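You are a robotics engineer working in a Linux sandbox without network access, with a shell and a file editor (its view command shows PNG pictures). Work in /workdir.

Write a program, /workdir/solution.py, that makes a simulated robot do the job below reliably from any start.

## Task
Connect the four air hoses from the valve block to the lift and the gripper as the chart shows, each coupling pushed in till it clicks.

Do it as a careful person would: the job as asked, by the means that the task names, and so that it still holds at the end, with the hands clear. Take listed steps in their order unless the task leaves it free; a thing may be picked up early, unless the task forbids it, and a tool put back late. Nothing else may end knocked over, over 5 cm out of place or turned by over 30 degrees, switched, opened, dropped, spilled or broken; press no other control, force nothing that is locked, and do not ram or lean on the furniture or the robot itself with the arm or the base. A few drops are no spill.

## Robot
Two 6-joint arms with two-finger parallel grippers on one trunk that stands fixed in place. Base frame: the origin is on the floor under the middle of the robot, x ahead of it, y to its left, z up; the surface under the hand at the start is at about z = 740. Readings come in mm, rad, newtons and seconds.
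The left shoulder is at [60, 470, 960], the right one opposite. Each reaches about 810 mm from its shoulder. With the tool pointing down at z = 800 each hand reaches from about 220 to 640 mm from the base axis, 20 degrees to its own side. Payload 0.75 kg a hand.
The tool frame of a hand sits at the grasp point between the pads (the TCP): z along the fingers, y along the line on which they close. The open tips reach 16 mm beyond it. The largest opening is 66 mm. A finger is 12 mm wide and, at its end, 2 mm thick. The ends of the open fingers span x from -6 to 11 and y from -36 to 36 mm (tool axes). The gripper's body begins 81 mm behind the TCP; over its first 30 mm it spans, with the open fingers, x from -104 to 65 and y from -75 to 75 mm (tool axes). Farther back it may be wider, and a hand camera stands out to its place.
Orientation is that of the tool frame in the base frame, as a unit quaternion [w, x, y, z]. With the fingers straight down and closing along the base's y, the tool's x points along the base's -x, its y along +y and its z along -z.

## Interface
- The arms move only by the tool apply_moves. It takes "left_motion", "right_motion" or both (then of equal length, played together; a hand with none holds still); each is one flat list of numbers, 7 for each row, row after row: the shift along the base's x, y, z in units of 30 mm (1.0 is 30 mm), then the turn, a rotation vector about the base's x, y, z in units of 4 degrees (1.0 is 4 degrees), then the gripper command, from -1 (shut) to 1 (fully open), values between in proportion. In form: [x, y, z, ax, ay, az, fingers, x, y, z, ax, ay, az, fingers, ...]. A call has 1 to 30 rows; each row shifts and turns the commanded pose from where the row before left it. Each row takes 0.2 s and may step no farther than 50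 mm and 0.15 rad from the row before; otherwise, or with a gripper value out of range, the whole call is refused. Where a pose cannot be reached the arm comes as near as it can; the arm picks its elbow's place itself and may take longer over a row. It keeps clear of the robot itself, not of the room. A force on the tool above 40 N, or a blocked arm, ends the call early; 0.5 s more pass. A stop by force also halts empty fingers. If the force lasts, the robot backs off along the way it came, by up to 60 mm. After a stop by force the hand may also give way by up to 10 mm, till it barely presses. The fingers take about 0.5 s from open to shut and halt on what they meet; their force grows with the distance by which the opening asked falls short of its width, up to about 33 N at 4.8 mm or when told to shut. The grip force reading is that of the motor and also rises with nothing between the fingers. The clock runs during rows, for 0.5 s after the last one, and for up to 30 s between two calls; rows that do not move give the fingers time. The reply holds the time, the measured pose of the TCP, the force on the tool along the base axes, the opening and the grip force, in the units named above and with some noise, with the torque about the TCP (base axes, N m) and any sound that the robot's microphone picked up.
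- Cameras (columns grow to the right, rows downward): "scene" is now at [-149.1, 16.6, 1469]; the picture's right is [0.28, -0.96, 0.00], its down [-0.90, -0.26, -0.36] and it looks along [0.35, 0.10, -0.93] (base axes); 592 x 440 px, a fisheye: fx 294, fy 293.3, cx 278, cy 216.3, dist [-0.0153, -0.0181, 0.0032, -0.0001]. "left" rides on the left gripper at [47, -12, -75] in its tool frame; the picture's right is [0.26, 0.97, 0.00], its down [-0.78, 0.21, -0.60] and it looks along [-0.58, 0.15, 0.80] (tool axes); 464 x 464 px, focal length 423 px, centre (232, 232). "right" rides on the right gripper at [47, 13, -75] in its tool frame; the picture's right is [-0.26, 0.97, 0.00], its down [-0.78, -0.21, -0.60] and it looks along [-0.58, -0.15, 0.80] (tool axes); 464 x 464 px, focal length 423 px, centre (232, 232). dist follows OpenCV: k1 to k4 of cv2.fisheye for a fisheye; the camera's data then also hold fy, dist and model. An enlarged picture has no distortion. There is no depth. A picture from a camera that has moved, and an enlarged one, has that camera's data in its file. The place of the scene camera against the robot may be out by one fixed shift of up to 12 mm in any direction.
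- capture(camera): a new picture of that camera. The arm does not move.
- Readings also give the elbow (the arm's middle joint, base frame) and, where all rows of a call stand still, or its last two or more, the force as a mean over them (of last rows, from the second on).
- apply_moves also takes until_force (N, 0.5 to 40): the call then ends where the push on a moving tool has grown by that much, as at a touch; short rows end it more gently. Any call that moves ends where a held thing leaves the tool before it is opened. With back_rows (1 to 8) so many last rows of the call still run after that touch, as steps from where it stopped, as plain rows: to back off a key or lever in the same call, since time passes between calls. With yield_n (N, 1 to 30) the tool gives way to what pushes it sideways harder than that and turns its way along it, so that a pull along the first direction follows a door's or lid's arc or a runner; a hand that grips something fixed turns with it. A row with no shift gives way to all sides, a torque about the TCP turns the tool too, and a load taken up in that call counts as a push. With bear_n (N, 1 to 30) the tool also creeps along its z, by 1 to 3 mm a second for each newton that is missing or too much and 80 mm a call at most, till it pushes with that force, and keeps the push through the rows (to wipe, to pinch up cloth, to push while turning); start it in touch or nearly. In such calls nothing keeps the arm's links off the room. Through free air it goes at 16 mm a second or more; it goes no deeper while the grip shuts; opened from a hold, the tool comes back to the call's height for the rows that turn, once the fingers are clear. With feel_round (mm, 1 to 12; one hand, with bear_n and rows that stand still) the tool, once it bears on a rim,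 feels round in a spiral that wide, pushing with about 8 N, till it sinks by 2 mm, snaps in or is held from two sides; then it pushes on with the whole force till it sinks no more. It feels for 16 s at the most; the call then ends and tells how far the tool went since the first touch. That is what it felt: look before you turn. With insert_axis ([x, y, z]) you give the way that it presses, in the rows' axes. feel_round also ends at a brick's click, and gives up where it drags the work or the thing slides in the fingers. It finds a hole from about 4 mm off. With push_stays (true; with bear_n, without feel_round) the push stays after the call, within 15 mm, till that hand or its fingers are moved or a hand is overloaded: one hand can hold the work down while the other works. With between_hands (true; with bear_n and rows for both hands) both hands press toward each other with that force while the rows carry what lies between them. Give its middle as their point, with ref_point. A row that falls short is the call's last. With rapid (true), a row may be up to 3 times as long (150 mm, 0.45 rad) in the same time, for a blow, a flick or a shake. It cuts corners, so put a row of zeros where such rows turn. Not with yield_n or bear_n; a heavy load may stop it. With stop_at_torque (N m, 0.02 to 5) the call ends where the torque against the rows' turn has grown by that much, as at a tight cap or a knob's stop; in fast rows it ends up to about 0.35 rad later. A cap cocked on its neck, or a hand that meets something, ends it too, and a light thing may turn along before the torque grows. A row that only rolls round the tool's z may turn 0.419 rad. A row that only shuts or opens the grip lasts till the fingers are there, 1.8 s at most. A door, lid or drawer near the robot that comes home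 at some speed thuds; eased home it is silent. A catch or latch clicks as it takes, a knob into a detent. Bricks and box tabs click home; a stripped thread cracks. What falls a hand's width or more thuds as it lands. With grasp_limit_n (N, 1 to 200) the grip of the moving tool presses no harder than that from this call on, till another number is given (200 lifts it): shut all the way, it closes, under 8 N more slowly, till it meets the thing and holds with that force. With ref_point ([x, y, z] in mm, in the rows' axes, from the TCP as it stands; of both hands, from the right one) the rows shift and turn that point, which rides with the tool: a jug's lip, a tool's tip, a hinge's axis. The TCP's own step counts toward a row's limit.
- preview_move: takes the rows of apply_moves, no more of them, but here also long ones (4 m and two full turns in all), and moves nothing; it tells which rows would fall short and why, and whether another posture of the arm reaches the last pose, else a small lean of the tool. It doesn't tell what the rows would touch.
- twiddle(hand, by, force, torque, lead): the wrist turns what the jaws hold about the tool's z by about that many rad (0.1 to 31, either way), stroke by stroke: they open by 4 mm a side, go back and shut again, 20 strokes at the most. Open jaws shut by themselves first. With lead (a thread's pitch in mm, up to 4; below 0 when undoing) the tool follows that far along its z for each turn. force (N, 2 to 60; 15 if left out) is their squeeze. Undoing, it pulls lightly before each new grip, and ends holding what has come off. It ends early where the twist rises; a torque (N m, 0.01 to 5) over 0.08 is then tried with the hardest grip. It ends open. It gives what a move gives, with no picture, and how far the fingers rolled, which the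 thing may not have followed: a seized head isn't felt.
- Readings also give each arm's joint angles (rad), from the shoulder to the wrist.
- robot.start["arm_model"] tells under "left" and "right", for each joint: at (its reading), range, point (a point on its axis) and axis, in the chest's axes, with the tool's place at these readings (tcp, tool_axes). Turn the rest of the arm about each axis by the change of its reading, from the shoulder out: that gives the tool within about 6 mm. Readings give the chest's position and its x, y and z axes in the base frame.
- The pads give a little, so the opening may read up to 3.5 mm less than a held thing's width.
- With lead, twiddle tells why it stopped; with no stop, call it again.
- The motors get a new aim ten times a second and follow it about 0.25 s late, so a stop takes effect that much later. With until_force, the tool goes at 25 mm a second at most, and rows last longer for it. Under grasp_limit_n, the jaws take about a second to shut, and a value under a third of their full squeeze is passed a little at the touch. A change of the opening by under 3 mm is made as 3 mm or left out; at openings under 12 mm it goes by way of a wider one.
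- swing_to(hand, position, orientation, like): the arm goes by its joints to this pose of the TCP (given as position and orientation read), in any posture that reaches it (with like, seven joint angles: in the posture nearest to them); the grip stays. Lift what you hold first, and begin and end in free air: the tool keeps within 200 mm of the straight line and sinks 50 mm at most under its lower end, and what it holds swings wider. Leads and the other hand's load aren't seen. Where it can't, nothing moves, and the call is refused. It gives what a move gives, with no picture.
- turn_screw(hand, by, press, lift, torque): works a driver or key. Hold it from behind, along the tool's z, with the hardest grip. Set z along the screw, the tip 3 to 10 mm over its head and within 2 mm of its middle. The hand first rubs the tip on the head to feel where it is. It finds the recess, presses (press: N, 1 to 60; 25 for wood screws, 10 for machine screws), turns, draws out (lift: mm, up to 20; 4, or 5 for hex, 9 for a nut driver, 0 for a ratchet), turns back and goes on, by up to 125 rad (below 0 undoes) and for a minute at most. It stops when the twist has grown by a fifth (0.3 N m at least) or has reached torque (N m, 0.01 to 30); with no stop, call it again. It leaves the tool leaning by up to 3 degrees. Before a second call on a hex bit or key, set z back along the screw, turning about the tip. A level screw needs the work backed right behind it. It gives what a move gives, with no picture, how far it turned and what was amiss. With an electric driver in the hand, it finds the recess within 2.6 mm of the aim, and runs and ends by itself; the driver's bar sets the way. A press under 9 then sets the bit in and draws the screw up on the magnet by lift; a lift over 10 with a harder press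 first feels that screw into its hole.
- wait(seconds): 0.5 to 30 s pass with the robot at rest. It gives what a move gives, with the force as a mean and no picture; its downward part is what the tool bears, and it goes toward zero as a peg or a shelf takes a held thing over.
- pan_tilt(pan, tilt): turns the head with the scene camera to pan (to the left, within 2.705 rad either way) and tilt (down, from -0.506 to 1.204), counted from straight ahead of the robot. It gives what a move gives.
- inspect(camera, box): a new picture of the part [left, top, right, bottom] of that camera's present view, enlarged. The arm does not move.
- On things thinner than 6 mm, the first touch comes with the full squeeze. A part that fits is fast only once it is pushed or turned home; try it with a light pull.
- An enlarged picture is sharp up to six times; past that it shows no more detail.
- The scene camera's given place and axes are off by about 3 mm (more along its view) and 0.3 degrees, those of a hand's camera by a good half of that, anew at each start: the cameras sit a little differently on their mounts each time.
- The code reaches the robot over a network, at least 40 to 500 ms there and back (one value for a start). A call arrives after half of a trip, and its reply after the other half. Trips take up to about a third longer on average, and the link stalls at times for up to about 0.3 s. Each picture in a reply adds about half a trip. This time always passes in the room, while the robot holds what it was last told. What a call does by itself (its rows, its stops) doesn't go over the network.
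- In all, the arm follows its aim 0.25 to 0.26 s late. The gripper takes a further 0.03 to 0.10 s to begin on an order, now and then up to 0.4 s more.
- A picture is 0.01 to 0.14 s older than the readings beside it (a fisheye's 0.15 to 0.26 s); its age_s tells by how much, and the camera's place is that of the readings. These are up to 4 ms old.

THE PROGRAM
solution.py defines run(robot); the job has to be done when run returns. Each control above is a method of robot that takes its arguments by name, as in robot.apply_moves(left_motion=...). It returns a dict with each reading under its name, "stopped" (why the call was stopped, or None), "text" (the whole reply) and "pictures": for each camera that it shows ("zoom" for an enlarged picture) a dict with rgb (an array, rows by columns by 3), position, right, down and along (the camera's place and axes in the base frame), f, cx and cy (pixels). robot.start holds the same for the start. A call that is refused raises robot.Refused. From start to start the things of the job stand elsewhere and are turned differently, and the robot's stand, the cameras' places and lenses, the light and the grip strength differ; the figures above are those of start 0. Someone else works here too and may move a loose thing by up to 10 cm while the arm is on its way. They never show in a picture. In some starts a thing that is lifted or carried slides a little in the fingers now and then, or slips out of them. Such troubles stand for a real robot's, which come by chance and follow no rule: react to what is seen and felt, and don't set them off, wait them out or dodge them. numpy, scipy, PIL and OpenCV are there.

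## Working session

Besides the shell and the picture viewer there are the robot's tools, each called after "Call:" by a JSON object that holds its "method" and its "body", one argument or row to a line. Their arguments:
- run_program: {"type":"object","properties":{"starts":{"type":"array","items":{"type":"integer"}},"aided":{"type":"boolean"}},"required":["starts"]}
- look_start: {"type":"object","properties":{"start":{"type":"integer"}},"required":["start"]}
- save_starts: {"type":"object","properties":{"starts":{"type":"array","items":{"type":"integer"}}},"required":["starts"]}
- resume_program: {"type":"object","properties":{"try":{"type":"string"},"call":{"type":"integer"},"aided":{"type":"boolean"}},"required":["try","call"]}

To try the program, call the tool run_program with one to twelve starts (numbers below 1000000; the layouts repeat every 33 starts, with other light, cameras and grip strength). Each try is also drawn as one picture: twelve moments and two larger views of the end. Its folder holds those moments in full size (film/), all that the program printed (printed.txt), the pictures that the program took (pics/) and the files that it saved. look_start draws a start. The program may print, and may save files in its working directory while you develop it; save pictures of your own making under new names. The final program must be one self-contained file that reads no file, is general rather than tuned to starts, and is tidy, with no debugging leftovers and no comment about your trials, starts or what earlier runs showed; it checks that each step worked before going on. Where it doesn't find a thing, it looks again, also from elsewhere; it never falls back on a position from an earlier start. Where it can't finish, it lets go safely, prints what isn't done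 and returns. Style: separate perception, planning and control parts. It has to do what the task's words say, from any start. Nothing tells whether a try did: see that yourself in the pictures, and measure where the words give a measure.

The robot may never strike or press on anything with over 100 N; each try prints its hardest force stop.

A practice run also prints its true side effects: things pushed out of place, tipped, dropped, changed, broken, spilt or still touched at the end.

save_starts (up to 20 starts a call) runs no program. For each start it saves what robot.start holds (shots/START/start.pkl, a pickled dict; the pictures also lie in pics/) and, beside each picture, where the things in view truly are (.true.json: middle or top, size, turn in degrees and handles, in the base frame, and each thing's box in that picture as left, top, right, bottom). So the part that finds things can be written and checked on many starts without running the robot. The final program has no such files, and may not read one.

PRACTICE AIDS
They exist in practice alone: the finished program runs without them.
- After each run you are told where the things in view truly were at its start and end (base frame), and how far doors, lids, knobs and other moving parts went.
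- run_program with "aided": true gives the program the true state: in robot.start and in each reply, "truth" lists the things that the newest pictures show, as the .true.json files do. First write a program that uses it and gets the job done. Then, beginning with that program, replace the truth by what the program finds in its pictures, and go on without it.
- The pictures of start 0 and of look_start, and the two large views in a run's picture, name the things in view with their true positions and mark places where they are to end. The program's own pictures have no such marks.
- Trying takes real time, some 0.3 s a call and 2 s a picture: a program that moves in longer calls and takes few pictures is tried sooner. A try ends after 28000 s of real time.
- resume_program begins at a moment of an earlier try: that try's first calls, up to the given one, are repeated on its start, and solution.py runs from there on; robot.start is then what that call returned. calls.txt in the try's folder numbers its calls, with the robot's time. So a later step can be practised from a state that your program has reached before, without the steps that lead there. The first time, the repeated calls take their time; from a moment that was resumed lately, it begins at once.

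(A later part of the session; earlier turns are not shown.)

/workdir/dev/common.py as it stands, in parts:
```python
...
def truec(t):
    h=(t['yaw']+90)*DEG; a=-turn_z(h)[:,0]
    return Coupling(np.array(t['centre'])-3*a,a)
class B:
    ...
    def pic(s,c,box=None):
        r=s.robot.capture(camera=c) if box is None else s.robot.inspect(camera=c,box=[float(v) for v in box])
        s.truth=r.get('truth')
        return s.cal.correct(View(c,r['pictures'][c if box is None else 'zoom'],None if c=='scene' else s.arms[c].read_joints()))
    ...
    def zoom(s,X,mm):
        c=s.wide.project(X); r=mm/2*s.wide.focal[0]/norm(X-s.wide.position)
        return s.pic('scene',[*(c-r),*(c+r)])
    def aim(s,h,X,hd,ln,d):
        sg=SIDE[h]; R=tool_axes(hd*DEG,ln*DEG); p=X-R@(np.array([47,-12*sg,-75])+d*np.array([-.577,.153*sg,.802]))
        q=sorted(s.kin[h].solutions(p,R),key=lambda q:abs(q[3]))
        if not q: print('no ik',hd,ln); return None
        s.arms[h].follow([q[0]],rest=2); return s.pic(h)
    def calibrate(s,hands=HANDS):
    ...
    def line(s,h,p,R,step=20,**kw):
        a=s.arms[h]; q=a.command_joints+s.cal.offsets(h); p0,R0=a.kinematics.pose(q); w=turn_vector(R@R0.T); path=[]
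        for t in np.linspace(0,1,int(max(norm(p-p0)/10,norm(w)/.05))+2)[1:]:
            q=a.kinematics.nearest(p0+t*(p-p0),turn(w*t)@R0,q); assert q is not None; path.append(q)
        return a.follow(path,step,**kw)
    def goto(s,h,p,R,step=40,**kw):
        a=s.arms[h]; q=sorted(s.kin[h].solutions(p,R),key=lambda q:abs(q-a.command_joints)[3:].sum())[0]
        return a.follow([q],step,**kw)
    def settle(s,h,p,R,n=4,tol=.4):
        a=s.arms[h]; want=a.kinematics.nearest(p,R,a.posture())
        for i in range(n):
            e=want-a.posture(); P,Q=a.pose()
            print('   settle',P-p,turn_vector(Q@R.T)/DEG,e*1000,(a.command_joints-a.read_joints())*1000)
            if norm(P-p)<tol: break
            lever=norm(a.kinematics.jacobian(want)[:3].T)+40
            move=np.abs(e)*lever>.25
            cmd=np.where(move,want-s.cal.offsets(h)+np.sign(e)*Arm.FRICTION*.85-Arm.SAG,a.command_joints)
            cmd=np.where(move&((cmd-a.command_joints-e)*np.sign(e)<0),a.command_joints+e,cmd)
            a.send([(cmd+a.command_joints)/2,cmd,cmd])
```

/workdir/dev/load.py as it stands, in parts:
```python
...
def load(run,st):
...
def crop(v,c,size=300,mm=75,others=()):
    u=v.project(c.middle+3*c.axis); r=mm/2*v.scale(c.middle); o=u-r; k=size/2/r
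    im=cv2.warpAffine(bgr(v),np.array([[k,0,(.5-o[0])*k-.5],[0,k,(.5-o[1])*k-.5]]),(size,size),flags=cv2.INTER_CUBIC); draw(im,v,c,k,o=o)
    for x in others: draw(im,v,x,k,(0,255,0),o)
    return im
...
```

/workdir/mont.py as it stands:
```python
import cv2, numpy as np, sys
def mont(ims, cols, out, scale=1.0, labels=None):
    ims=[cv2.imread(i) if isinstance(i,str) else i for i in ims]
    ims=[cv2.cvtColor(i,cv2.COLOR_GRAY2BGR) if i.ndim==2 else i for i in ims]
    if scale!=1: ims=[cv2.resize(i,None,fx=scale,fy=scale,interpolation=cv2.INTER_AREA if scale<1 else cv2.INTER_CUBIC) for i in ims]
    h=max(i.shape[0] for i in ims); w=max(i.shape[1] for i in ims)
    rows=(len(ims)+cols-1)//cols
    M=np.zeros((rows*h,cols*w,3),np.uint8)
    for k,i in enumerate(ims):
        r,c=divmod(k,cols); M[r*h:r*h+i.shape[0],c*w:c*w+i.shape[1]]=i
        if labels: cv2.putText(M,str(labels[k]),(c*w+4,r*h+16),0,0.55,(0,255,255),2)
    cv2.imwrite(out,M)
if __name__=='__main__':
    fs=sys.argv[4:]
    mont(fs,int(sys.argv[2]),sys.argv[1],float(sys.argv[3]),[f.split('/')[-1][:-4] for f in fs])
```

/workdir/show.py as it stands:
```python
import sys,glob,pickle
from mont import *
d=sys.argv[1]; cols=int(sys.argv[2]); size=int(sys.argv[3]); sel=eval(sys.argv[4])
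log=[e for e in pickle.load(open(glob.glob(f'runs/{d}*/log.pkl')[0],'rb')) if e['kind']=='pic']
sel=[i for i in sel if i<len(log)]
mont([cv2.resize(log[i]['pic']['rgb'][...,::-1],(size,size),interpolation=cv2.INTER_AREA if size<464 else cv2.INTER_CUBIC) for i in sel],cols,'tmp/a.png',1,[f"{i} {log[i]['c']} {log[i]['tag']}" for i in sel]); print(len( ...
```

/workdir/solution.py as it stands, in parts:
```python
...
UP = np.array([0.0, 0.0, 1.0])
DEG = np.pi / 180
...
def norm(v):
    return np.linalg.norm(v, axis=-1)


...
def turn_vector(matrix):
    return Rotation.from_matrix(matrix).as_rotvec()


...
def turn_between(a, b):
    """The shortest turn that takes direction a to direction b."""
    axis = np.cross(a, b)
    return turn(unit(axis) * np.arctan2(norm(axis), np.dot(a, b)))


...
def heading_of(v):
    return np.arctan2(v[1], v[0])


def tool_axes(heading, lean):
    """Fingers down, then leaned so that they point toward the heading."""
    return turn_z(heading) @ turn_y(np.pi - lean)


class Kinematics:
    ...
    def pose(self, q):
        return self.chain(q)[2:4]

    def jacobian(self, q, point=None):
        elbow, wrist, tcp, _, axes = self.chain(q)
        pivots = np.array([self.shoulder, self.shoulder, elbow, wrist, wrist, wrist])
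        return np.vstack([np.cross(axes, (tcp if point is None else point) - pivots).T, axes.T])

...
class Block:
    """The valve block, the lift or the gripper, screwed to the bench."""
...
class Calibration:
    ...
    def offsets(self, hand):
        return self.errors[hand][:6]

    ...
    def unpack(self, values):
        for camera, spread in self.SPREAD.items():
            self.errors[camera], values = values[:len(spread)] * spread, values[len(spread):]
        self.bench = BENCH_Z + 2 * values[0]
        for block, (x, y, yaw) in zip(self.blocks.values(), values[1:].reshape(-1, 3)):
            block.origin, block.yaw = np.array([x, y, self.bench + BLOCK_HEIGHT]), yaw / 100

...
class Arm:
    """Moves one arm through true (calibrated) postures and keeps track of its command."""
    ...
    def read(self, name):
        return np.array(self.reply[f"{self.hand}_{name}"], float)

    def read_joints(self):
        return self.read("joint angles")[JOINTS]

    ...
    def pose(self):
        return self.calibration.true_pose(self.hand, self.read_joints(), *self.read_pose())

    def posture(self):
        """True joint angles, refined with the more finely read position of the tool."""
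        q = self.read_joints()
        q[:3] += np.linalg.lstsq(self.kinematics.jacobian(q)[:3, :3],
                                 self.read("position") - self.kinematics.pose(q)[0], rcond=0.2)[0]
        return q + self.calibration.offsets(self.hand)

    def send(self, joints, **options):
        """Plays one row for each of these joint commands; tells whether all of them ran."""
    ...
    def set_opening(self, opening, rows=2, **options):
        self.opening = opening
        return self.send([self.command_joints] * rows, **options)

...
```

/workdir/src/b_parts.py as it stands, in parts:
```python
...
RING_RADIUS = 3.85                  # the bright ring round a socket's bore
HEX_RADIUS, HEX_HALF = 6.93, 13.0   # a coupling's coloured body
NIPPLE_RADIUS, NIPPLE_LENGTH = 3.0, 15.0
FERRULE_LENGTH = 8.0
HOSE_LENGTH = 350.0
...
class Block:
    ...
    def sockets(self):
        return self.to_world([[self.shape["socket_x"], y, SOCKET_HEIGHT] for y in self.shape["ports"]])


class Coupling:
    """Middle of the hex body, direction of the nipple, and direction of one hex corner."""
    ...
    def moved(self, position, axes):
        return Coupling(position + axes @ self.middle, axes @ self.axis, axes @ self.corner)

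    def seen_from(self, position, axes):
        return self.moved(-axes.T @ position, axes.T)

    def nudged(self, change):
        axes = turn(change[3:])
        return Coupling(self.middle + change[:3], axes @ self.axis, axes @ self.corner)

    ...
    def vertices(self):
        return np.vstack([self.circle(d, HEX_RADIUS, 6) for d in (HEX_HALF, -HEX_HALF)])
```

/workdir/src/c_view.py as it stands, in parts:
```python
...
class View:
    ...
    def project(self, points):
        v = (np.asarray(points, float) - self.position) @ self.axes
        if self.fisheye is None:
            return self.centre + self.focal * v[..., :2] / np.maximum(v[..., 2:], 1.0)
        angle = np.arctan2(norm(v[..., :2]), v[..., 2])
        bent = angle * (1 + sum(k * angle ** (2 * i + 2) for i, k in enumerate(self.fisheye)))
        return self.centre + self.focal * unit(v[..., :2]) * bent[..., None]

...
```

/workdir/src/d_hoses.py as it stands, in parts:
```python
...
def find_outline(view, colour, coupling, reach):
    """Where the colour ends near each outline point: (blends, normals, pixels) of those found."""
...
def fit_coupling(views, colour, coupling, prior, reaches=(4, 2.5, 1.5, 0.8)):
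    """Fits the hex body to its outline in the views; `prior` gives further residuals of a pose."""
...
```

View /workdir/tmp/a.png

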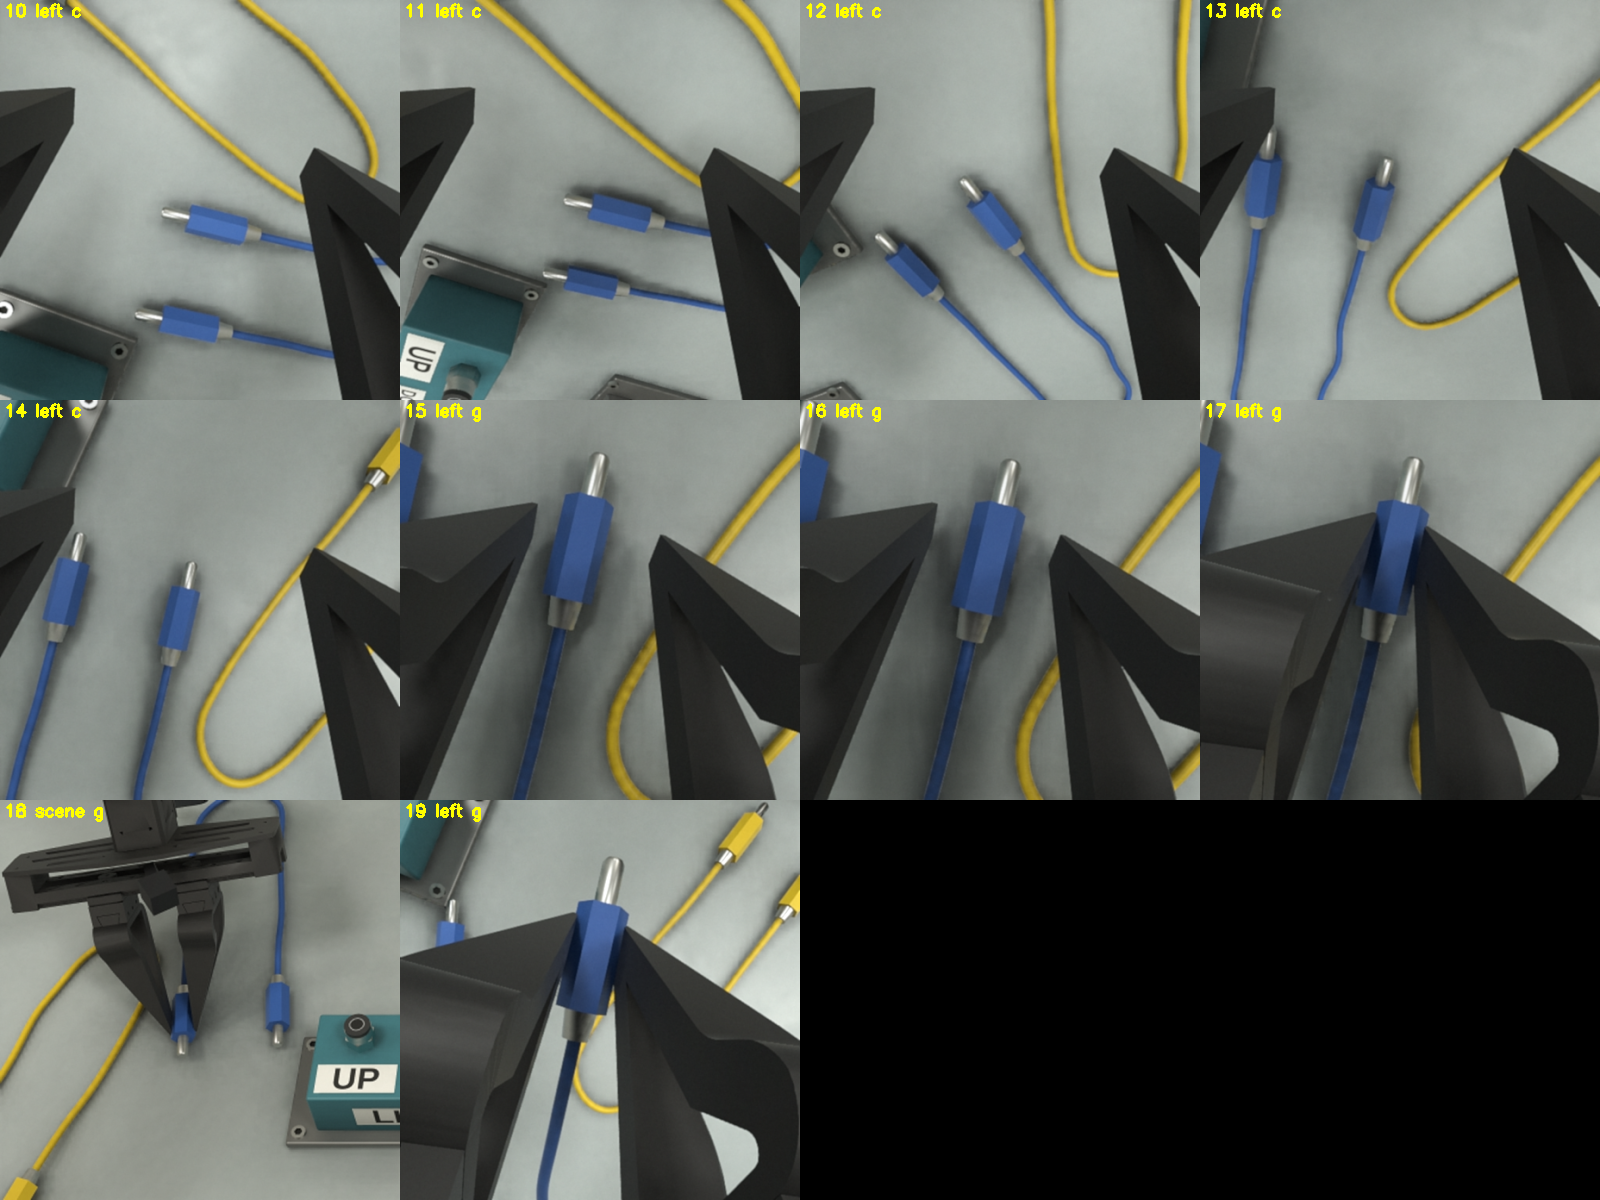

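```bash
cd /workdir && cat > tmp/dim.py <<'E'
import sys; sys.path.insert(0,'dev')
import load as L
from load import *
cal,V,log=load(10,0); note=pickle.load(open('runs/010_start0/cal.pkl','rb'))[2]
c=Coupling(*note['c']); vs=V[10:17]
for it in range(3):
    c=fit_coupling(vs,'blue',c,lambda k:np.r_[k.axis[2]/.02])
    found=[(v,*find_outline(v,'blue',c,1.5)) for v in vs]
    def res(x):
        L.HEX_RADIUS,L.HEX_HALF=x[6:8]; k=c.nudged(x[:6]).vertices()
        return np.r_[np.concatenate([np.sum((v.project(b@k)+x[8+2*i:10+2*i]-e)*n,1)+x[-1] for i,(v,b,n,e) in enumerate(found)]),x[8:-1]*2]
    r=least_squares(res,np.r_[np.zeros(6),L.HEX_RADIUS,L.HEX_HALF,np.zeros(15)],loss='soft_l1',f_scale=.4); res(r.x); c=c.nudged(r.x[:6])
    print(c.middle,r.x[6:],np.abs(r.fun).mean())
L.NIPPLE_RADIUS=2.6;L.NIPPLE_LENGTH=14
mont([crop(v,c,400,60) for v in vs],4,'tmp/a.png')
E
python3 tmp/dim.py
```

```text
[383.8  271.68 745.23] [ 7.08 13.84  1.19 -0.82  1.05 -0.26  1.63  0.03  0.9   0.19  0.02 -0.71 -0.83 -0.06 -0.17 -0.37 -0.33] 0.3447181064039028
[383.73 271.69 745.12] [ 7.02 13.87  1.2  -0.72  1.23 -0.49  1.5   0.06  0.89  0.15  0.03 -0.86 -0.9  -0.06 -0.21 -0.47 -0.09] 0.24183096574813737
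[383.75 271.68 745.15] [ 7.07 13.9   1.2  -0.77  1.03 -0.14  1.53  0.04  0.92  0.12  0.06 -0.86 -0.84 -0.03 -0.15 -0.44 -0.28] 0.228803842204426
```

View /workdir/tmp/a.png

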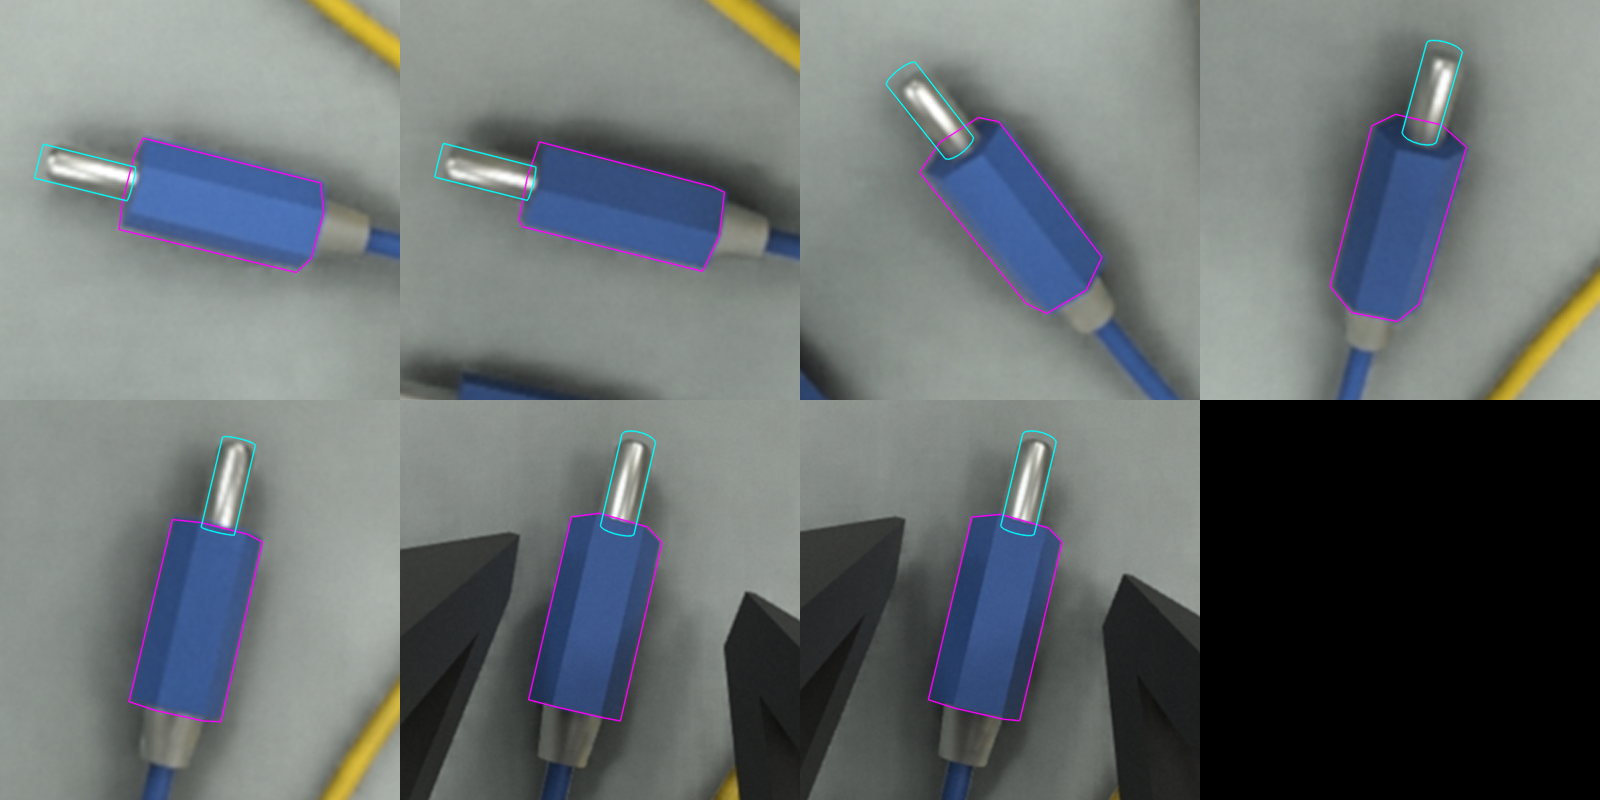

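```bash
cd /workdir && python3 - <<'E'
import re
s=open('src/b_parts.py').read()
s=s.replace("HEX_RADIUS, HEX_HALF = 6.93, 13.0   #","HEX_RADIUS, HEX_HALF = 7.0, 14.0    #").replace("= 3.0, 15.0","= 2.5, 14.0").replace("FERRULE_LENGTH = 8.0","FERRULE_LENGTH = 7.0")
open('src/b_parts.py','w').write(s)
for f in('dev/load.py','dev/common.py'):
    s=open(f).read().replace("-3*a,a)","-3.5*a,a)"); open(f,'w').write(s)
s=open('dev/common.py').read()
s=s[:s.index("    def settle")]+'''    def anchor(s,h):
        a=s.arms[h]; q=a.posture()-s.cal.offsets(h)
        a.command_joints=np.clip(a.command_joints,q-Arm.SAG-Arm.FRICTION,q-Arm.SAG+Arm.FRICTION); a.command=a.kinematics.pose(a.command_joints)
        return q
    def settle(s,h,target,R,point=np.zeros(3),n=8,tol=.35):
        a=s.arms[h]; last=np.zeros(6); before=None; out=[]
        for i in range(n):
            q=s.anchor(h); P,Q=a.pose(); err=target-P-Q@point; w=turn_vector(R@Q.T); out.append(f'{err} {norm(w)/DEG:.1f}')
            if norm(err)<tol and norm(w)<1*DEG: break
            J=a.kinematics.jacobian(a.posture(),P+Q@point); e=np.zeros(6)
            if norm(w)>1*DEG: e=np.linalg.lstsq(J*np.r_[1,1,1,200,200,200][:,None],np.r_[err,w*200],rcond=.02)[0]
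            else: e[:3]=np.linalg.solve(J[:3,:3],err)
            sg=np.sign(e)*(np.abs(e)*(norm(J[:3].T)+40)>.15)
            stall=(sg==last)&(np.abs(q-before)<3e-4) if before is not None else 0
            takeup=np.maximum((q-Arm.SAG+sg*Arm.FRICTION*.8-a.command_joints)*sg,stall*.0015)
            cmd=a.command_joints+sg*(np.abs(e)+takeup); last=sg; before=q
            a.send([cmd+(a.command_joints-cmd)*k for k in(.4,.1,0,0)])
        print('  settle',*out)
    def state(s,h,point=np.zeros(3),ref=0,R=None):
        a=s.arms[h]; P,Q=a.pose()
        print('   at',P+Q@point-ref,'' if R is None else turn_vector(Q@R.T)/DEG,'F',a.read('contact_force'),'lead',((a.command_joints-a.read_joints())*1000).round(),a.read('finger_gap'))
'''
open('dev/common.py','w').write(s)
E
cat > exp.py <<'E'
def main(b):
    T=[t for t in b.robot.start['truth'] if t['name']=='blue coupling']; c=truec(max(T,key=lambda t:t['centre'][1]))
    b.calibrate(['left']); h='left'; a=b.arms[h]
    b.robot.tag='c'
    V=[b.aim(h,c.middle,hd,ln,d) for hd,ln,d in [(-80,0,170),(10,-35,170)]]
    flat=lambda k:np.r_[k.axis[2]/.02]
    c=fit_coupling([v for v in V if v],'blue',c,flat,(8,6,4,2.5,1.5,.8)); print(c.middle,c.axis,c.corner); b.note['c']=(c.middle,c.axis,c.corner)
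    hd=heading_of(-c.axis); R=tool_axes(hd,-35*DEG); G=np.array([4,0,14.5]); p=c.middle-R@G
    a.opening=34
    b.goto(h,p+[0,0,25],R,20); b.anchor(h); b.line(h,p+[0,0,8],R,6); b.settle(h,p+[0,0,4],R,tol=1); b.robot.tag='g'; V.append(b.pic(h))
    c=fit_coupling(V,'blue',c,flat); p=c.middle-R@G+[0,0,.7]
    b.settle(h,p,R); b.state(h)
    a.set_opening(0); held=c.seen_from(*a.pose()); held=Coupling(held.middle*[1,0,1],held.axis*[1,0,1],np.array([0,0,1.])); print(vars(held))
    def inhand(held):
        v=b.pic(h); w=held.moved(*a.pose())
        k=fit_coupling([v],'blue',w,lambda k:np.r_[(k.middle-w.middle)/1.5,(k.axis-w.axis)/.04,(k.corner-w.corner)/.05]).seen_from(*a.pose()); print('held',k.middle,k.axis,k.tip); return k
    inhand(held)
    b.line(h,p+[0,0,150],R,20,rest=1); inhand(held)
    S=b.cal.blocks['valve'].sockets()[1]; R=tool_axes(-50*DEG,55*DEG); b.robot.tag='i'
    b.goto(h,S+[0,0,150]-R@held.tip,R,30); b.line(h,S+[0,0,15]-R@held.tip,R,15,rest=2); print(a.posture()); held=inhand(held)
    R=turn_between(R@held.axis,-UP)@R; b.anchor(h); b.line(h,S+[0,0,8]-R@held.tip,R,3)
    b.settle(h,S+[0,0,3],R,held.tip); b.pic(h); b.zoom(S+[0,0,15],110); b.state(h,held.tip,S,R)
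    b.note.update(held=vars(held),S=S,R=R,cmd=a.command_joints,n=b.robot.n); print('call',b.robot.n)
    for z in (1,-1,-3,-5):
        b.settle(h,S+[0,0,z],R,held.tip,n=2); b.state(h,held.tip,S,R); b.pic(h)
    b.zoom(S+[0,0,15],110)
    for i in range(12):
        J=a.kinematics.jacobian(a.posture(),S); dq=J[2]/1000*-3/np.array([43,265,227,10.4,37,10.4])+np.linalg.solve(J,[0,0,-.7,0,0,0])
        a.send([a.command_joints+dq*k for k in(.5,1,1,1)]); b.state(h,held.tip,S,R)
        if 'click' in a.reply['text'] or a.reply['stopped']: break
    b.pic(h); b.zoom(S+[0,0,15],110)
E
cat src/*.py dev/common.py exp.py > solution.py
```

```text
(no output)
```

Call:
{"method": "run_program", "body": {
  "starts": [0],
  "aided": true
}}

```text
start 0: the program ran to its end; ended at 122 s after 83 calls; force stops 1, the hardest at 43 N; side effects: none; picture: runs/011_start0/film.png
truly, at the start (base frame, mm): yellow hose middle [364.0, 342.0, 743.0]; yellow coupling middle [267.0, 397.0, 746.0], turned -106.0 degrees; yellow coupling middle [252.0, 347.0, 746.0], turned -106.0 degrees; green hose middle [367.0, -253.0, 743.0]; green coupling middle [262.0, -213.0, 746.0], turned -98.0 degrees; green coupling middle [255.0, -264.0, 746.0], turned -98.0 degrees; blue hose middle [485.0, 265.0, 743.0]; blue coupling middle [374.0, 274.0, 746.0], turned -81.0 degrees; blue coupling middle [382.0, 223.0, 746.0], turned -81.0 degrees; red hose middle [530.0, -354.0, 743.0]; red coupling middle [419.0, -352.0, 746.0], turned -78.0 degrees; red coupling middle [429.0, -403.0, 746.0], turned -78.0 degrees
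truly, at the end (base frame, mm): yellow hose middle [364.0, 342.0, 743.0]; yellow coupling middle [267.0, 397.0, 746.0], turned -106.0 degrees; yellow coupling middle [252.0, 347.0, 746.0], turned -106.0 degrees; green hose middle [367.0, -253.0, 743.0]; green coupling middle [262.0, -213.0, 746.0], turned -98.0 degrees; green coupling middle [255.0, -264.0, 746.0], turned -98.0 degrees; blue hose middle [515.0, 45.0, 805.0]; blue coupling middle [484.0, 35.0, 808.0], turned -159.0 degrees; blue coupling middle [431.0, 147.0, 755.0], turned -22.0 degrees; red hose middle [530.0, -354.0, 743.0]; red coupling middle [419.0, -352.0, 746.0], turned -78.0 degrees; red coupling middle [429.0, -403.0, 746.0], turned -78.0 degrees; hose chart middle [745.0, 66.0, 873.0], turned -101.0 degrees
2 -1.2  -0.26] 0.6
   at [396.17 275.08 755.78]  F [7.3 4.7 8.5] lead [20.  4.  7.  0.  3. -0.] 33.4
{'middle': array([-1.41,  0.  , 12.06]), 'axis': array([ 0.81, -0.  ,  0.58]), 'corner': array([-0.58,  0.  ,  0.81])}
held [ 2.73 -1.33 14.03] [0.82 0.08 0.56] [25.77  0.96 29.79]
held [ 2.88 -0.32 13.57] [ 0.83 -0.    0.56] [26.08 -0.38 29.25]
[ 0.78  0.64  1.7   2.67  0.16 -2.75]
held [-0.62 -0.73 11.64] [ 0.81 -0.02  0.58] [22.09 -1.27 28.01]
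  settle [ 6.31  6.96 -1.33] 1.5 [ 5.05  8.23 -1.24] 1.0 [ 4.29  7.74 -1.31] 1.0 [ 3.53  4.85 -1.22] 1.6 [-0.38  1.24 -0.52] 1.6 [-0.33  1.12 -0.14] 0.4 [ 0.2   1.45 -0.48] 0.5 [ 0.28  1.34 -0.6 ] 0.5
   at [-0.25 -1.19  3.26] [-0.35 -0.14 -0.18] F [  3.9 -10.8   1.1] lead [-15. -15.   7.   0. -14.  -3.] 12.4
call 60
  settle [ 0.25  1.19 -2.26] 0.4 [ 0.32  1.   -2.36] 0.5
   at [-0.25 -1.03  3.36] [-0.21 -0.4  -0.38] F [-3.1 -6.   9.6] lead [-19.   8.  -5.  -3.  -8.   6.] 12.4
  settle [ 0.25  1.03 -4.36] 0.6 [-0.09  1.54 -1.66] 0.6
   at [-0.   -1.53  0.29] [-0.3  -0.36 -0.46] F [  1.4 -10.3  11.1] lead [-18.   2.  11.  -5.  -7.   8.] 12.4
  settle [ 0.    1.53 -3.29] 0.7 [ 0.67  0.92 -0.34] 0.3
   at [-0.64 -0.99 -2.75] [-0.13  0.02 -0.28] F [-1.4 -6.9  9.4] lead [-18.   2.  11.  -7.  -5.   6.] 12.4
  settle [ 0.64  0.99 -2.25] 0.3 [ 0.36  1.29 -1.46] 0.5
   at [-0.38 -1.33 -3.9 ] [-0.3   0.31  0.13] F [-3.7 -3.9 13.5] lead [-18.   2.   8. -21.  -5.  11.] 12.4
   at [-0.65 -1.25 -4.07] [ 0.1  -0.11 -0.46] F [-2.1 -9.3 13.3] lead [-20.  13.  13. -12. -15.  12.] 12.4
   at [-0.98 -1.01 -4.67] [ 0.27 -0.04 -0.46] F [-2.3 -7.4 18.2] lead [-20.  22.  18.  -9. -23.   6.] 12.4
   at [-1.03 -0.84 -4.92] [ 0.73 -0.2  -0.58] F [-4.  -6.5 20.6] lead [-20.  30.  24. -11. -29.  13.] 12.4
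   at [-1.6  -0.14 -6.78] [ 1.1   0.28 -0.46] F [  0.4 -10.   21.9] lead [-22.  37.  32.   6. -28. -11.] 12.4
   at [-1.65 -0.1  -7.  ] [ 1.35  0.14 -0.59] F [-2.5 -9.9 25.6] lead [-22.  45.  37.   6. -37.  -9.] 12.4
   at [-1.58 -0.07 -7.18] [ 1.51 -0.02 -0.41] F [-1.4 -9.8 29.4] lead [-25.  52.  44. -35. -46.  28.] 12.6
   at [-1.67 -0.14 -7.47] [ 1.75 -0.1  -0.27] F [-3.1 -9.1 33.1] lead [-27.  60.  49. -64. -53.  54.] 12.6
   ! 81 121.2 heard: snap stops so far: 1, the hardest at 43 N stopped in row 3 (left hand): the force on the tool passed its limit at 43 N (the readings are from after the stop); the commanded pose is now the measured one
   at [-10.08  14.39 -32.28] [ 5.77  2.34 -0.19] F [-1.5  1.9  3. ] lead [0. 0. 0. 0. 0. 0.] 0.0
```

```bash
cd /workdir && head -6 runs/011_start0/printed.txt; python3 show.py 011 4 400 "range(12,30)"
```

```text
True True True True True True True True 
[383.82 272.01 745.03] [-0.99 -0.15 -0.  ] [-0.15  0.99 -0.04]
  settle [-0.65  2.3  -1.58] 0.6 [-1.15 -3.71  0.82] 1.2 [ 1.47 -0.33  1.34] 0.3 [-3.47 -3.85  0.18] 0.6 [-0.41  1.44 -0.23] 0.4 [-2.78 -2.61 -0.32] 0.4 [ 1.15  1.75 -1.18] 0.6 [-3.17 -3.43 -0.52] 0.5
  settle [ 1.4   1.22 -2.84] 0.5 [-1.02 -3.79 -0.02] 0.8 [-1.62 -2.03 -0.23] 0.5 [-1.62 -2.02 -0.24] 0.5 [-1.6  -2.04 -0.26] 0.6 [-1.11 -1.31 -0.23] 0.5 [-0.99 -1.12 -0.25] 0.6 [-1.02 -1.2  -0.26] 0.6
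   at [396.17 275.08 755.78]  F [7.3 4.7 8.5] lead [20.  4.  7.  0.  3. -0.] 33.4
{'middle': array([-1.41,  0.  , 12.06]), 'axis': array([ 0.81, -0.  ,  0.58]), 'corner': array([-0.58,  0.  ,  0.81])}
25
```

View /workdir/tmp/a.png

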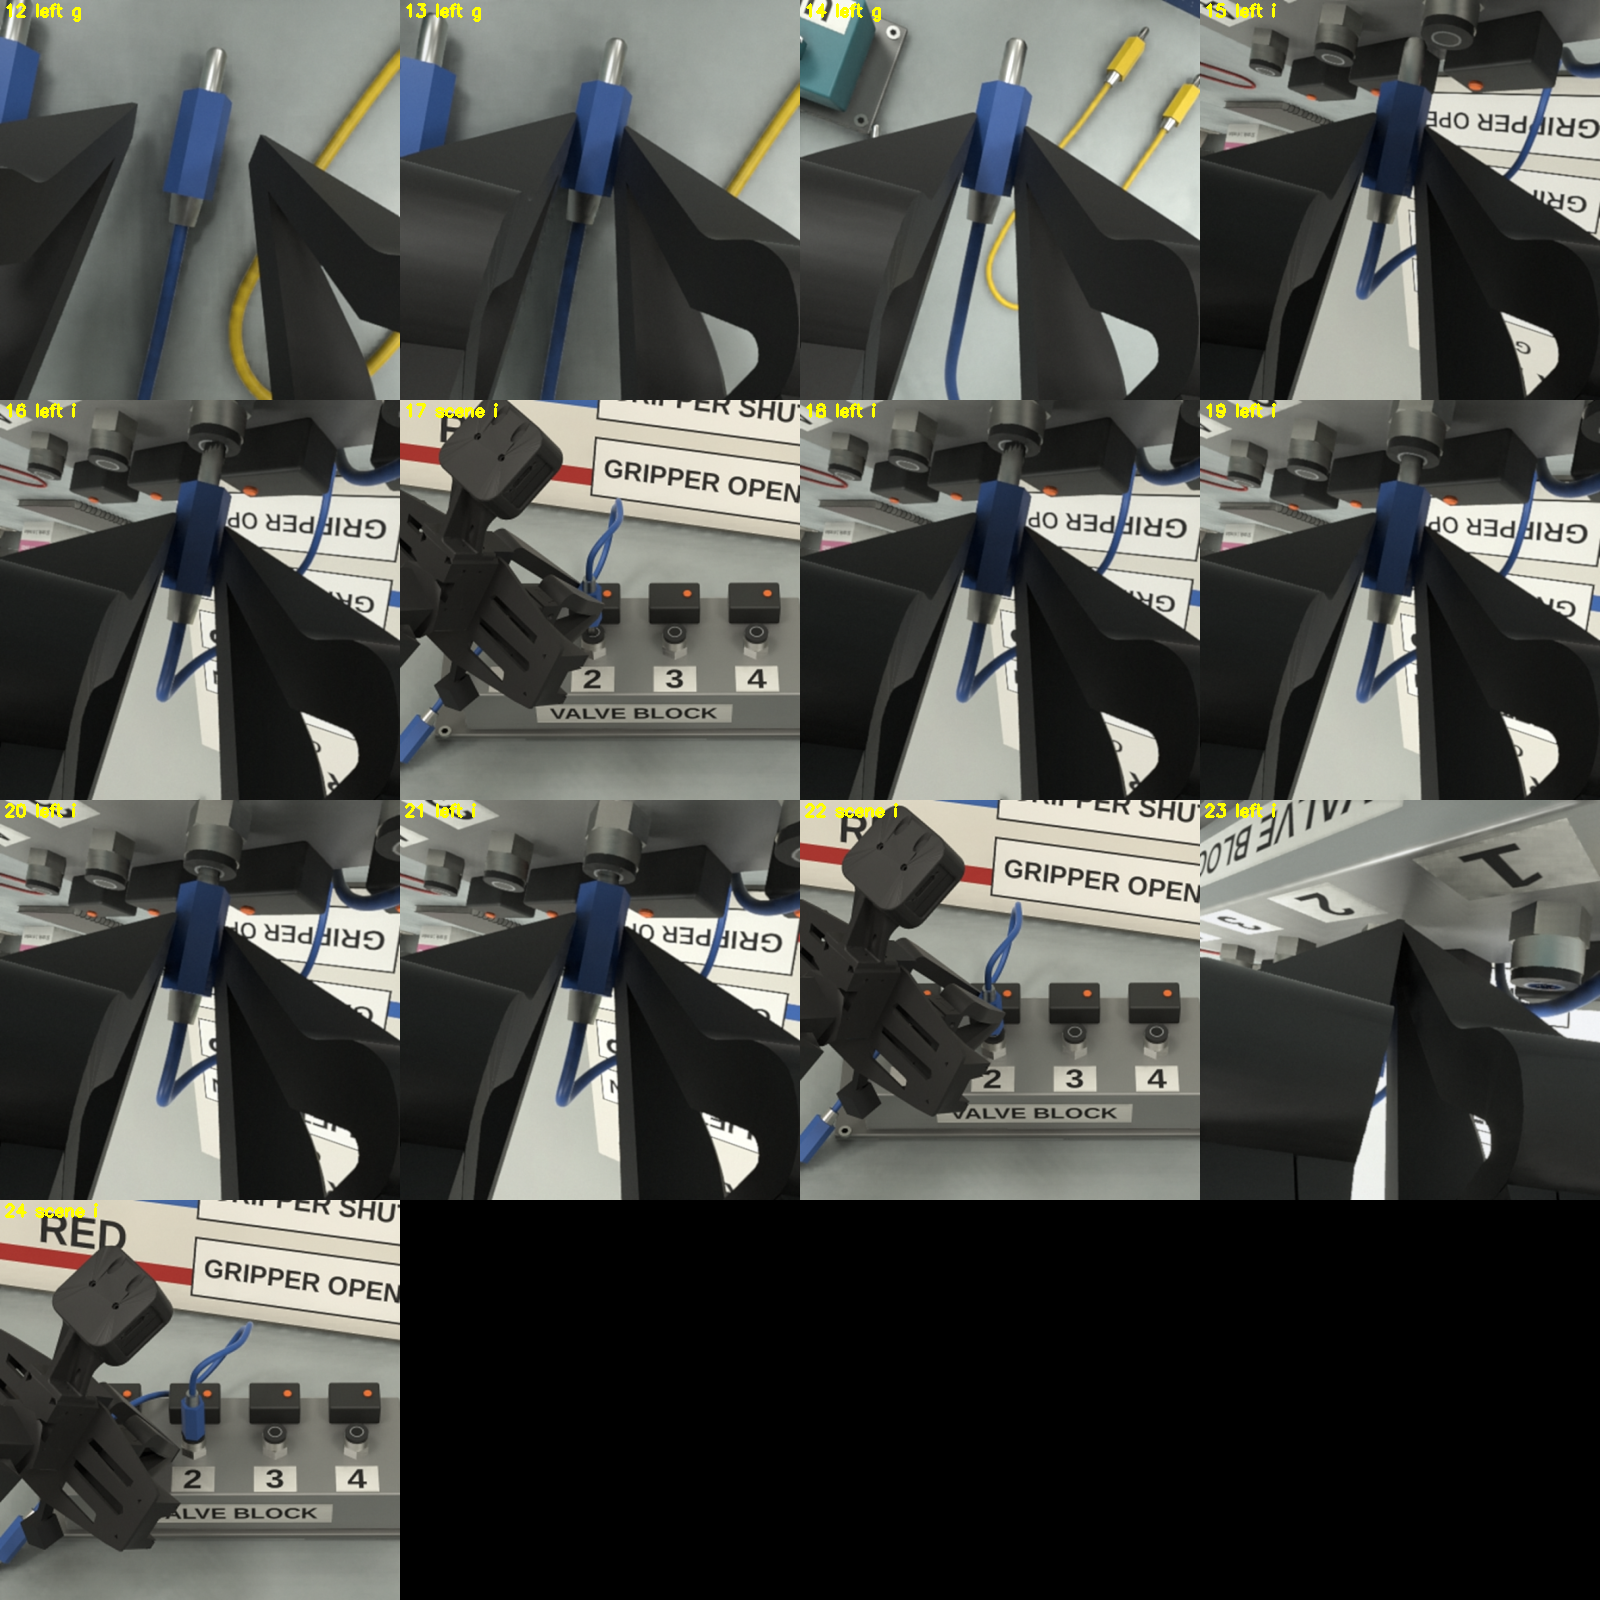

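```bash
cd /workdir && cat > tmp/t.py <<'E'
import sys; sys.path.insert(0,'dev')
from load import *
cal,V,log=load(11,0)
for i,v in enumerate(V):
    if i>=15: print(i,v.e['n'],[(t['centre'],t['tilt'],t['foot_top_z']) for t in v.e['truth'] if t['name']=='blue coupling'][:1])
print([e['r']['text'] for e in log if e['n']==81][0][-700:])
print([(e['n'],'truth' in e['r']) for e in log if e['n'] in(79,80)])
E
python3 tmp/t.py
cat > exp.py <<'E'
def main(b):
    r=b.robot
    def t():
        x=r.capture(camera='left'); print([(t['centre'],t['tilt'],t['foot_top_z']) for t in x['truth'] if t['name']=='blue coupling'][:1])
    t()
    for i in range(9):
        x=r.apply_moves(left_motion=[0,0,.25,0,0,0,-1]*2+[0]*6+[-1]+[0]*6+[-1]); print(x['left_position'],x['left_contact_force'],x['left_joint angles'],x['left_finger_gap']); t()
E
cat src/*.py dev/common.py exp.py > solution.py
```

```text
15 49 [([478.0, 30.0, 824.0], 2, [799.0, 849.0])]
16 59 [([484.0, 36.0, 820.0], 1, [795.0, 844.0])]
17 60 [([484.0, 36.0, 820.0], 1, [795.0, 844.0])]
18 63 [([483.0, 36.0, 820.0], 1, [795.0, 844.0])]
19 66 [([484.0, 35.0, 816.0], 1, [792.0, 841.0])]
20 69 [([483.0, 36.0, 813.0], 2, [789.0, 838.0])]
21 72 [([484.0, 36.0, 812.0], 2, [788.0, 837.0])]
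22 73 [([484.0, 36.0, 812.0], 2, [788.0, 837.0])]
23 82 [([484.0, 35.0, 808.0], 1, [783.0, 832.0])]
24 83 [([484.0, 35.0, 808.0], 1, [783.0, 832.0])]
-519.5, 1024.6]
right_orientation: [0.07, -0.571, 0.816, 0.066]
right_contact_force: [0.0, -0.3, -0.1]
right_ft_torque: [0.01, 0.02, -0.01]
right_finger_gap: 66.0
right_grasp_force: 0.0
right_joint angles: [-0.361, -0.361, 0.0, 2.07, 0.19, 1.468, -1.606]
right_elbow: [12.9, -451.9, 1261.9]
left joints allow a turn about the tool's z of: [0.175, -5.934]
chest position: [0.1, 0.1, 960.0]
chest axes: [[1.0, 0.0, 0.0001], [0.0, 1.0, 0.0], [-0.0001, 0.0, 1.0]]
head pan, tilt: [-0.002, 0.901]
heard: snap
stops so far: 1, the hardest at 43 N
stopped in row 3 (left hand): the force on the tool passed its limit at 43 N (the readings are from after the stop); the commanded pose is now the measured one
[(79, True), (80, True)]
```

Call:
{"method": "resume_program", "body": {
  "try": "011_start0",
  "call": 79,
  "aided": true
}}

```text
start 0: the program ran to its end; ended at 134 s after 19 calls; force stops 1, the hardest at 40 N; side effects: none; picture: runs/012_start0/film.png
truly, at the start (base frame, mm): yellow hose middle [364.0, 342.0, 743.0]; yellow coupling middle [267.0, 397.0, 746.0], turned -106.0 degrees; yellow coupling middle [252.0, 347.0, 746.0], turned -106.0 degrees; green hose middle [367.0, -253.0, 743.0]; green coupling middle [262.0, -213.0, 746.0], turned -98.0 degrees; green coupling middle [255.0, -264.0, 746.0], turned -98.0 degrees; blue hose middle [485.0, 265.0, 743.0]; blue coupling middle [374.0, 274.0, 746.0], turned -81.0 degrees; blue coupling middle [382.0, 223.0, 746.0], turned -81.0 degrees; red hose middle [530.0, -354.0, 743.0]; red coupling middle [419.0, -352.0, 746.0],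 turned -78.0 degrees; red coupling middle [429.0, -403.0, 746.0], turned -78.0 degrees
truly, at the end (base frame, mm): yellow hose middle [364.0, 342.0, 743.0]; yellow coupling middle [267.0, 397.0, 746.0], turned -106.0 degrees; yellow coupling middle [252.0, 347.0, 746.0], turned -106.0 degrees; green hose middle [367.0, -253.0, 743.0]; green coupling middle [262.0, -213.0, 746.0], turned -98.0 degrees; green coupling middle [255.0, -264.0, 746.0], turned -98.0 degrees; blue hose middle [512.0, 44.0, 805.0]; blue coupling middle [484.0, 35.0, 808.0], turned -166.0 degrees; blue coupling middle [431.0, 146.0, 755.0], turned -4.0 degrees; red hose middle [530.0, -354.0, 743.0]; red coupling middle [419.0, -352.0, 746.0], turned -78.0 degrees; red coupling middle [429.0, -403.0, 746.0], turned -78.0 degrees; hose chart middle [745.0, 66.0, 873.0], turned -101.0 degrees
[([483.0, 36.0, 809.0], 4, [784.0, 834.0])]
   ! 2 120.2 heard: snap stops so far: 1, the hardest at 40 N stopped in row 4 (left hand): the force on the tool passed its limit at 40 N (the readings are from after the stop); the commanded pose is now the measured one
[480.7, 51.7, 804.8] [-2.3, 1.2, 3.3] [0.757, 0.691, 0.0, 1.707, 2.637, 0.152, -2.749] 0.0
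[([484.0, 35.0, 808.0], 2, [783.0, 833.0])]
   ! 4 122.0 stops so far: 1, the hardest at 40 N
[479.8, 52.8, 809.3] [1.5, -1.4, -3.3] [0.757, 0.675, 0.0, 1.707, 2.517, 0.122, -2.628] 0.0
[([484.0, 35.0, 808.0], 2, [783.0, 833.0])]
   ! 6 123.7 stops so far: 1, the hardest at 40 N
[478.7, 53.0, 821.2] [0.7, -0.1, -2.6] [0.759, 0.646, 0.0, 1.707, 2.278, 0.096, -2.388] 0.0
[([484.0, 35.0, 808.0], 2, [783.0, 833.0])]
   ! 8 125.4 stops so far: 1, the hardest at 40 N
[479.0, 53.5, 836.8] [0.5, 0.0, -1.8] [0.759, 0.609, 0.0, 1.709, 1.967, 0.079, -2.077] 0.0
[([484.0, 35.0, 808.0], 2, [783.0, 833.0])]
   ! 10 127.1 stops so far: 1, the hardest at 40 N
[479.6, 53.0, 852.2] [0.4, -1.2, -2.5] [0.757, 0.578, 0.0, 1.707, 1.637, 0.073, -1.745] 0.0
[([484.0, 35.0, 808.0], 2, [783.0, 833.0])]
   ! 12 128.8 stops so far: 1, the hardest at 40 N
[479.5, 53.2, 866.9] [0.6, -0.9, -1.8] [0.757, 0.546, 0.0, 1.705, 1.208, 0.079, -1.318] 0.0
[([484.0, 35.0, 808.0], 2, [783.0, 833.0])]
   ! 14 130.5 stops so far: 1, the hardest at 40 N
[480.4, 52.9, 881.0] [0.1, -0.2, -1.7] [0.757, 0.52, 0.0, 1.689, 0.754, 0.105, -0.86] 0.0
[([484.0, 35.0, 808.0], 2, [783.0, 833.0])]
   ! 16 132.2 stops so far: 1, the hardest at 40 N
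[479.2, 53.3, 895.8] [-0.7, 0.1, -3.2] [0.757, 0.489, 0.0, 1.684, 0.574, 0.134, -0.681] 0.0
[([484.0, 35.0, 808.0], 2, [783.0, 833.0])]
   ! 18 133.9 stops so far: 1, the hardest at 40 N
[480.5, 52.3, 910.6] [-0.5, 0.3, -3.2] [0.757, 0.468, 0.0, 1.665, 0.435, 0.173, -0.538] 0.0
[([484.0, 35.0, 808.0], 2, [783.0, 833.0])]
```

```bash
cd /workdir && cat >> dev/common.py <<'E'
    def restore(s,d):
        ks,x,s.note=pickle.load(open(f'/workdir/runs/{d}/cal.pkl','rb')); s.cal.blocks={k:Block(k,[0,0,0],0) for k in ks}; s.cal.unpack(x); s.wide=s.pic('scene')
    def tr(s,colour,S):
        t=min([t for t in s.robot.last['truth'] if t['name']==colour+' coupling'],key=lambda t:norm(np.array(t['centre'])-S),default=None)
        if t: print('      true',t['centre'],t['tilt'],t['foot_top_z'],end='')
E
cat > exp.py <<'E'
def main(b):
    b.restore('011_start0'); h='left'; a=b.arms[h]; S=b.note['S']
    a.set_opening(26); b.pic(h); b.tr('blue',S)
    P,R0=a.pose(); G=np.array([2.5,0,8.]); M=S+[0,0,22]
    for ln in(45,30,10):
        R=tool_axes(-50*DEG,ln*DEG); b.goto(h,M+[0,0,3]-R@G,R,8,rest=1); b.anchor(h); b.tr('blue',S); b.state(h,G,M,R)
    b.settle(h,M,R,G,tol=1); b.pic(h); b.zoom(S+[0,0,40],200)
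    a.set_opening(0); b.pic(h); print(a.posture())
    for i in range(13):
        J=a.kinematics.jacobian(a.posture(),S); dq=J[2]/1000*-2/np.array([43,265,227,10.4,37,10.4])+np.linalg.solve(J,[0,0,-.5,0,0,0])
        a.send([a.command_joints+dq*k for k in(.5,1,1,1)]); b.tr('blue',S); b.state(h,G,M,R)
        if 'heard' in a.reply['text'] or a.reply['stopped']: break
    b.pic(h)
    q=a.read_joints(); a.send(list(np.linspace(a.command_joints,q,5)[1:])); b.state(h,G,M,R)
    for i in range(4):
        J=a.kinematics.jacobian(a.posture(),S); dq=J[2]/1000*3/np.array([43,265,227,10.4,37,10.4])
        a.send([a.command_joints+dq*k for k in(.5,1,1,1)]); b.tr('blue',S); b.state(h,G,M,R)
    b.pic(h)
E
cat src/*.py dev/common.py exp.py > solution.py
```

```text
(no output)
```

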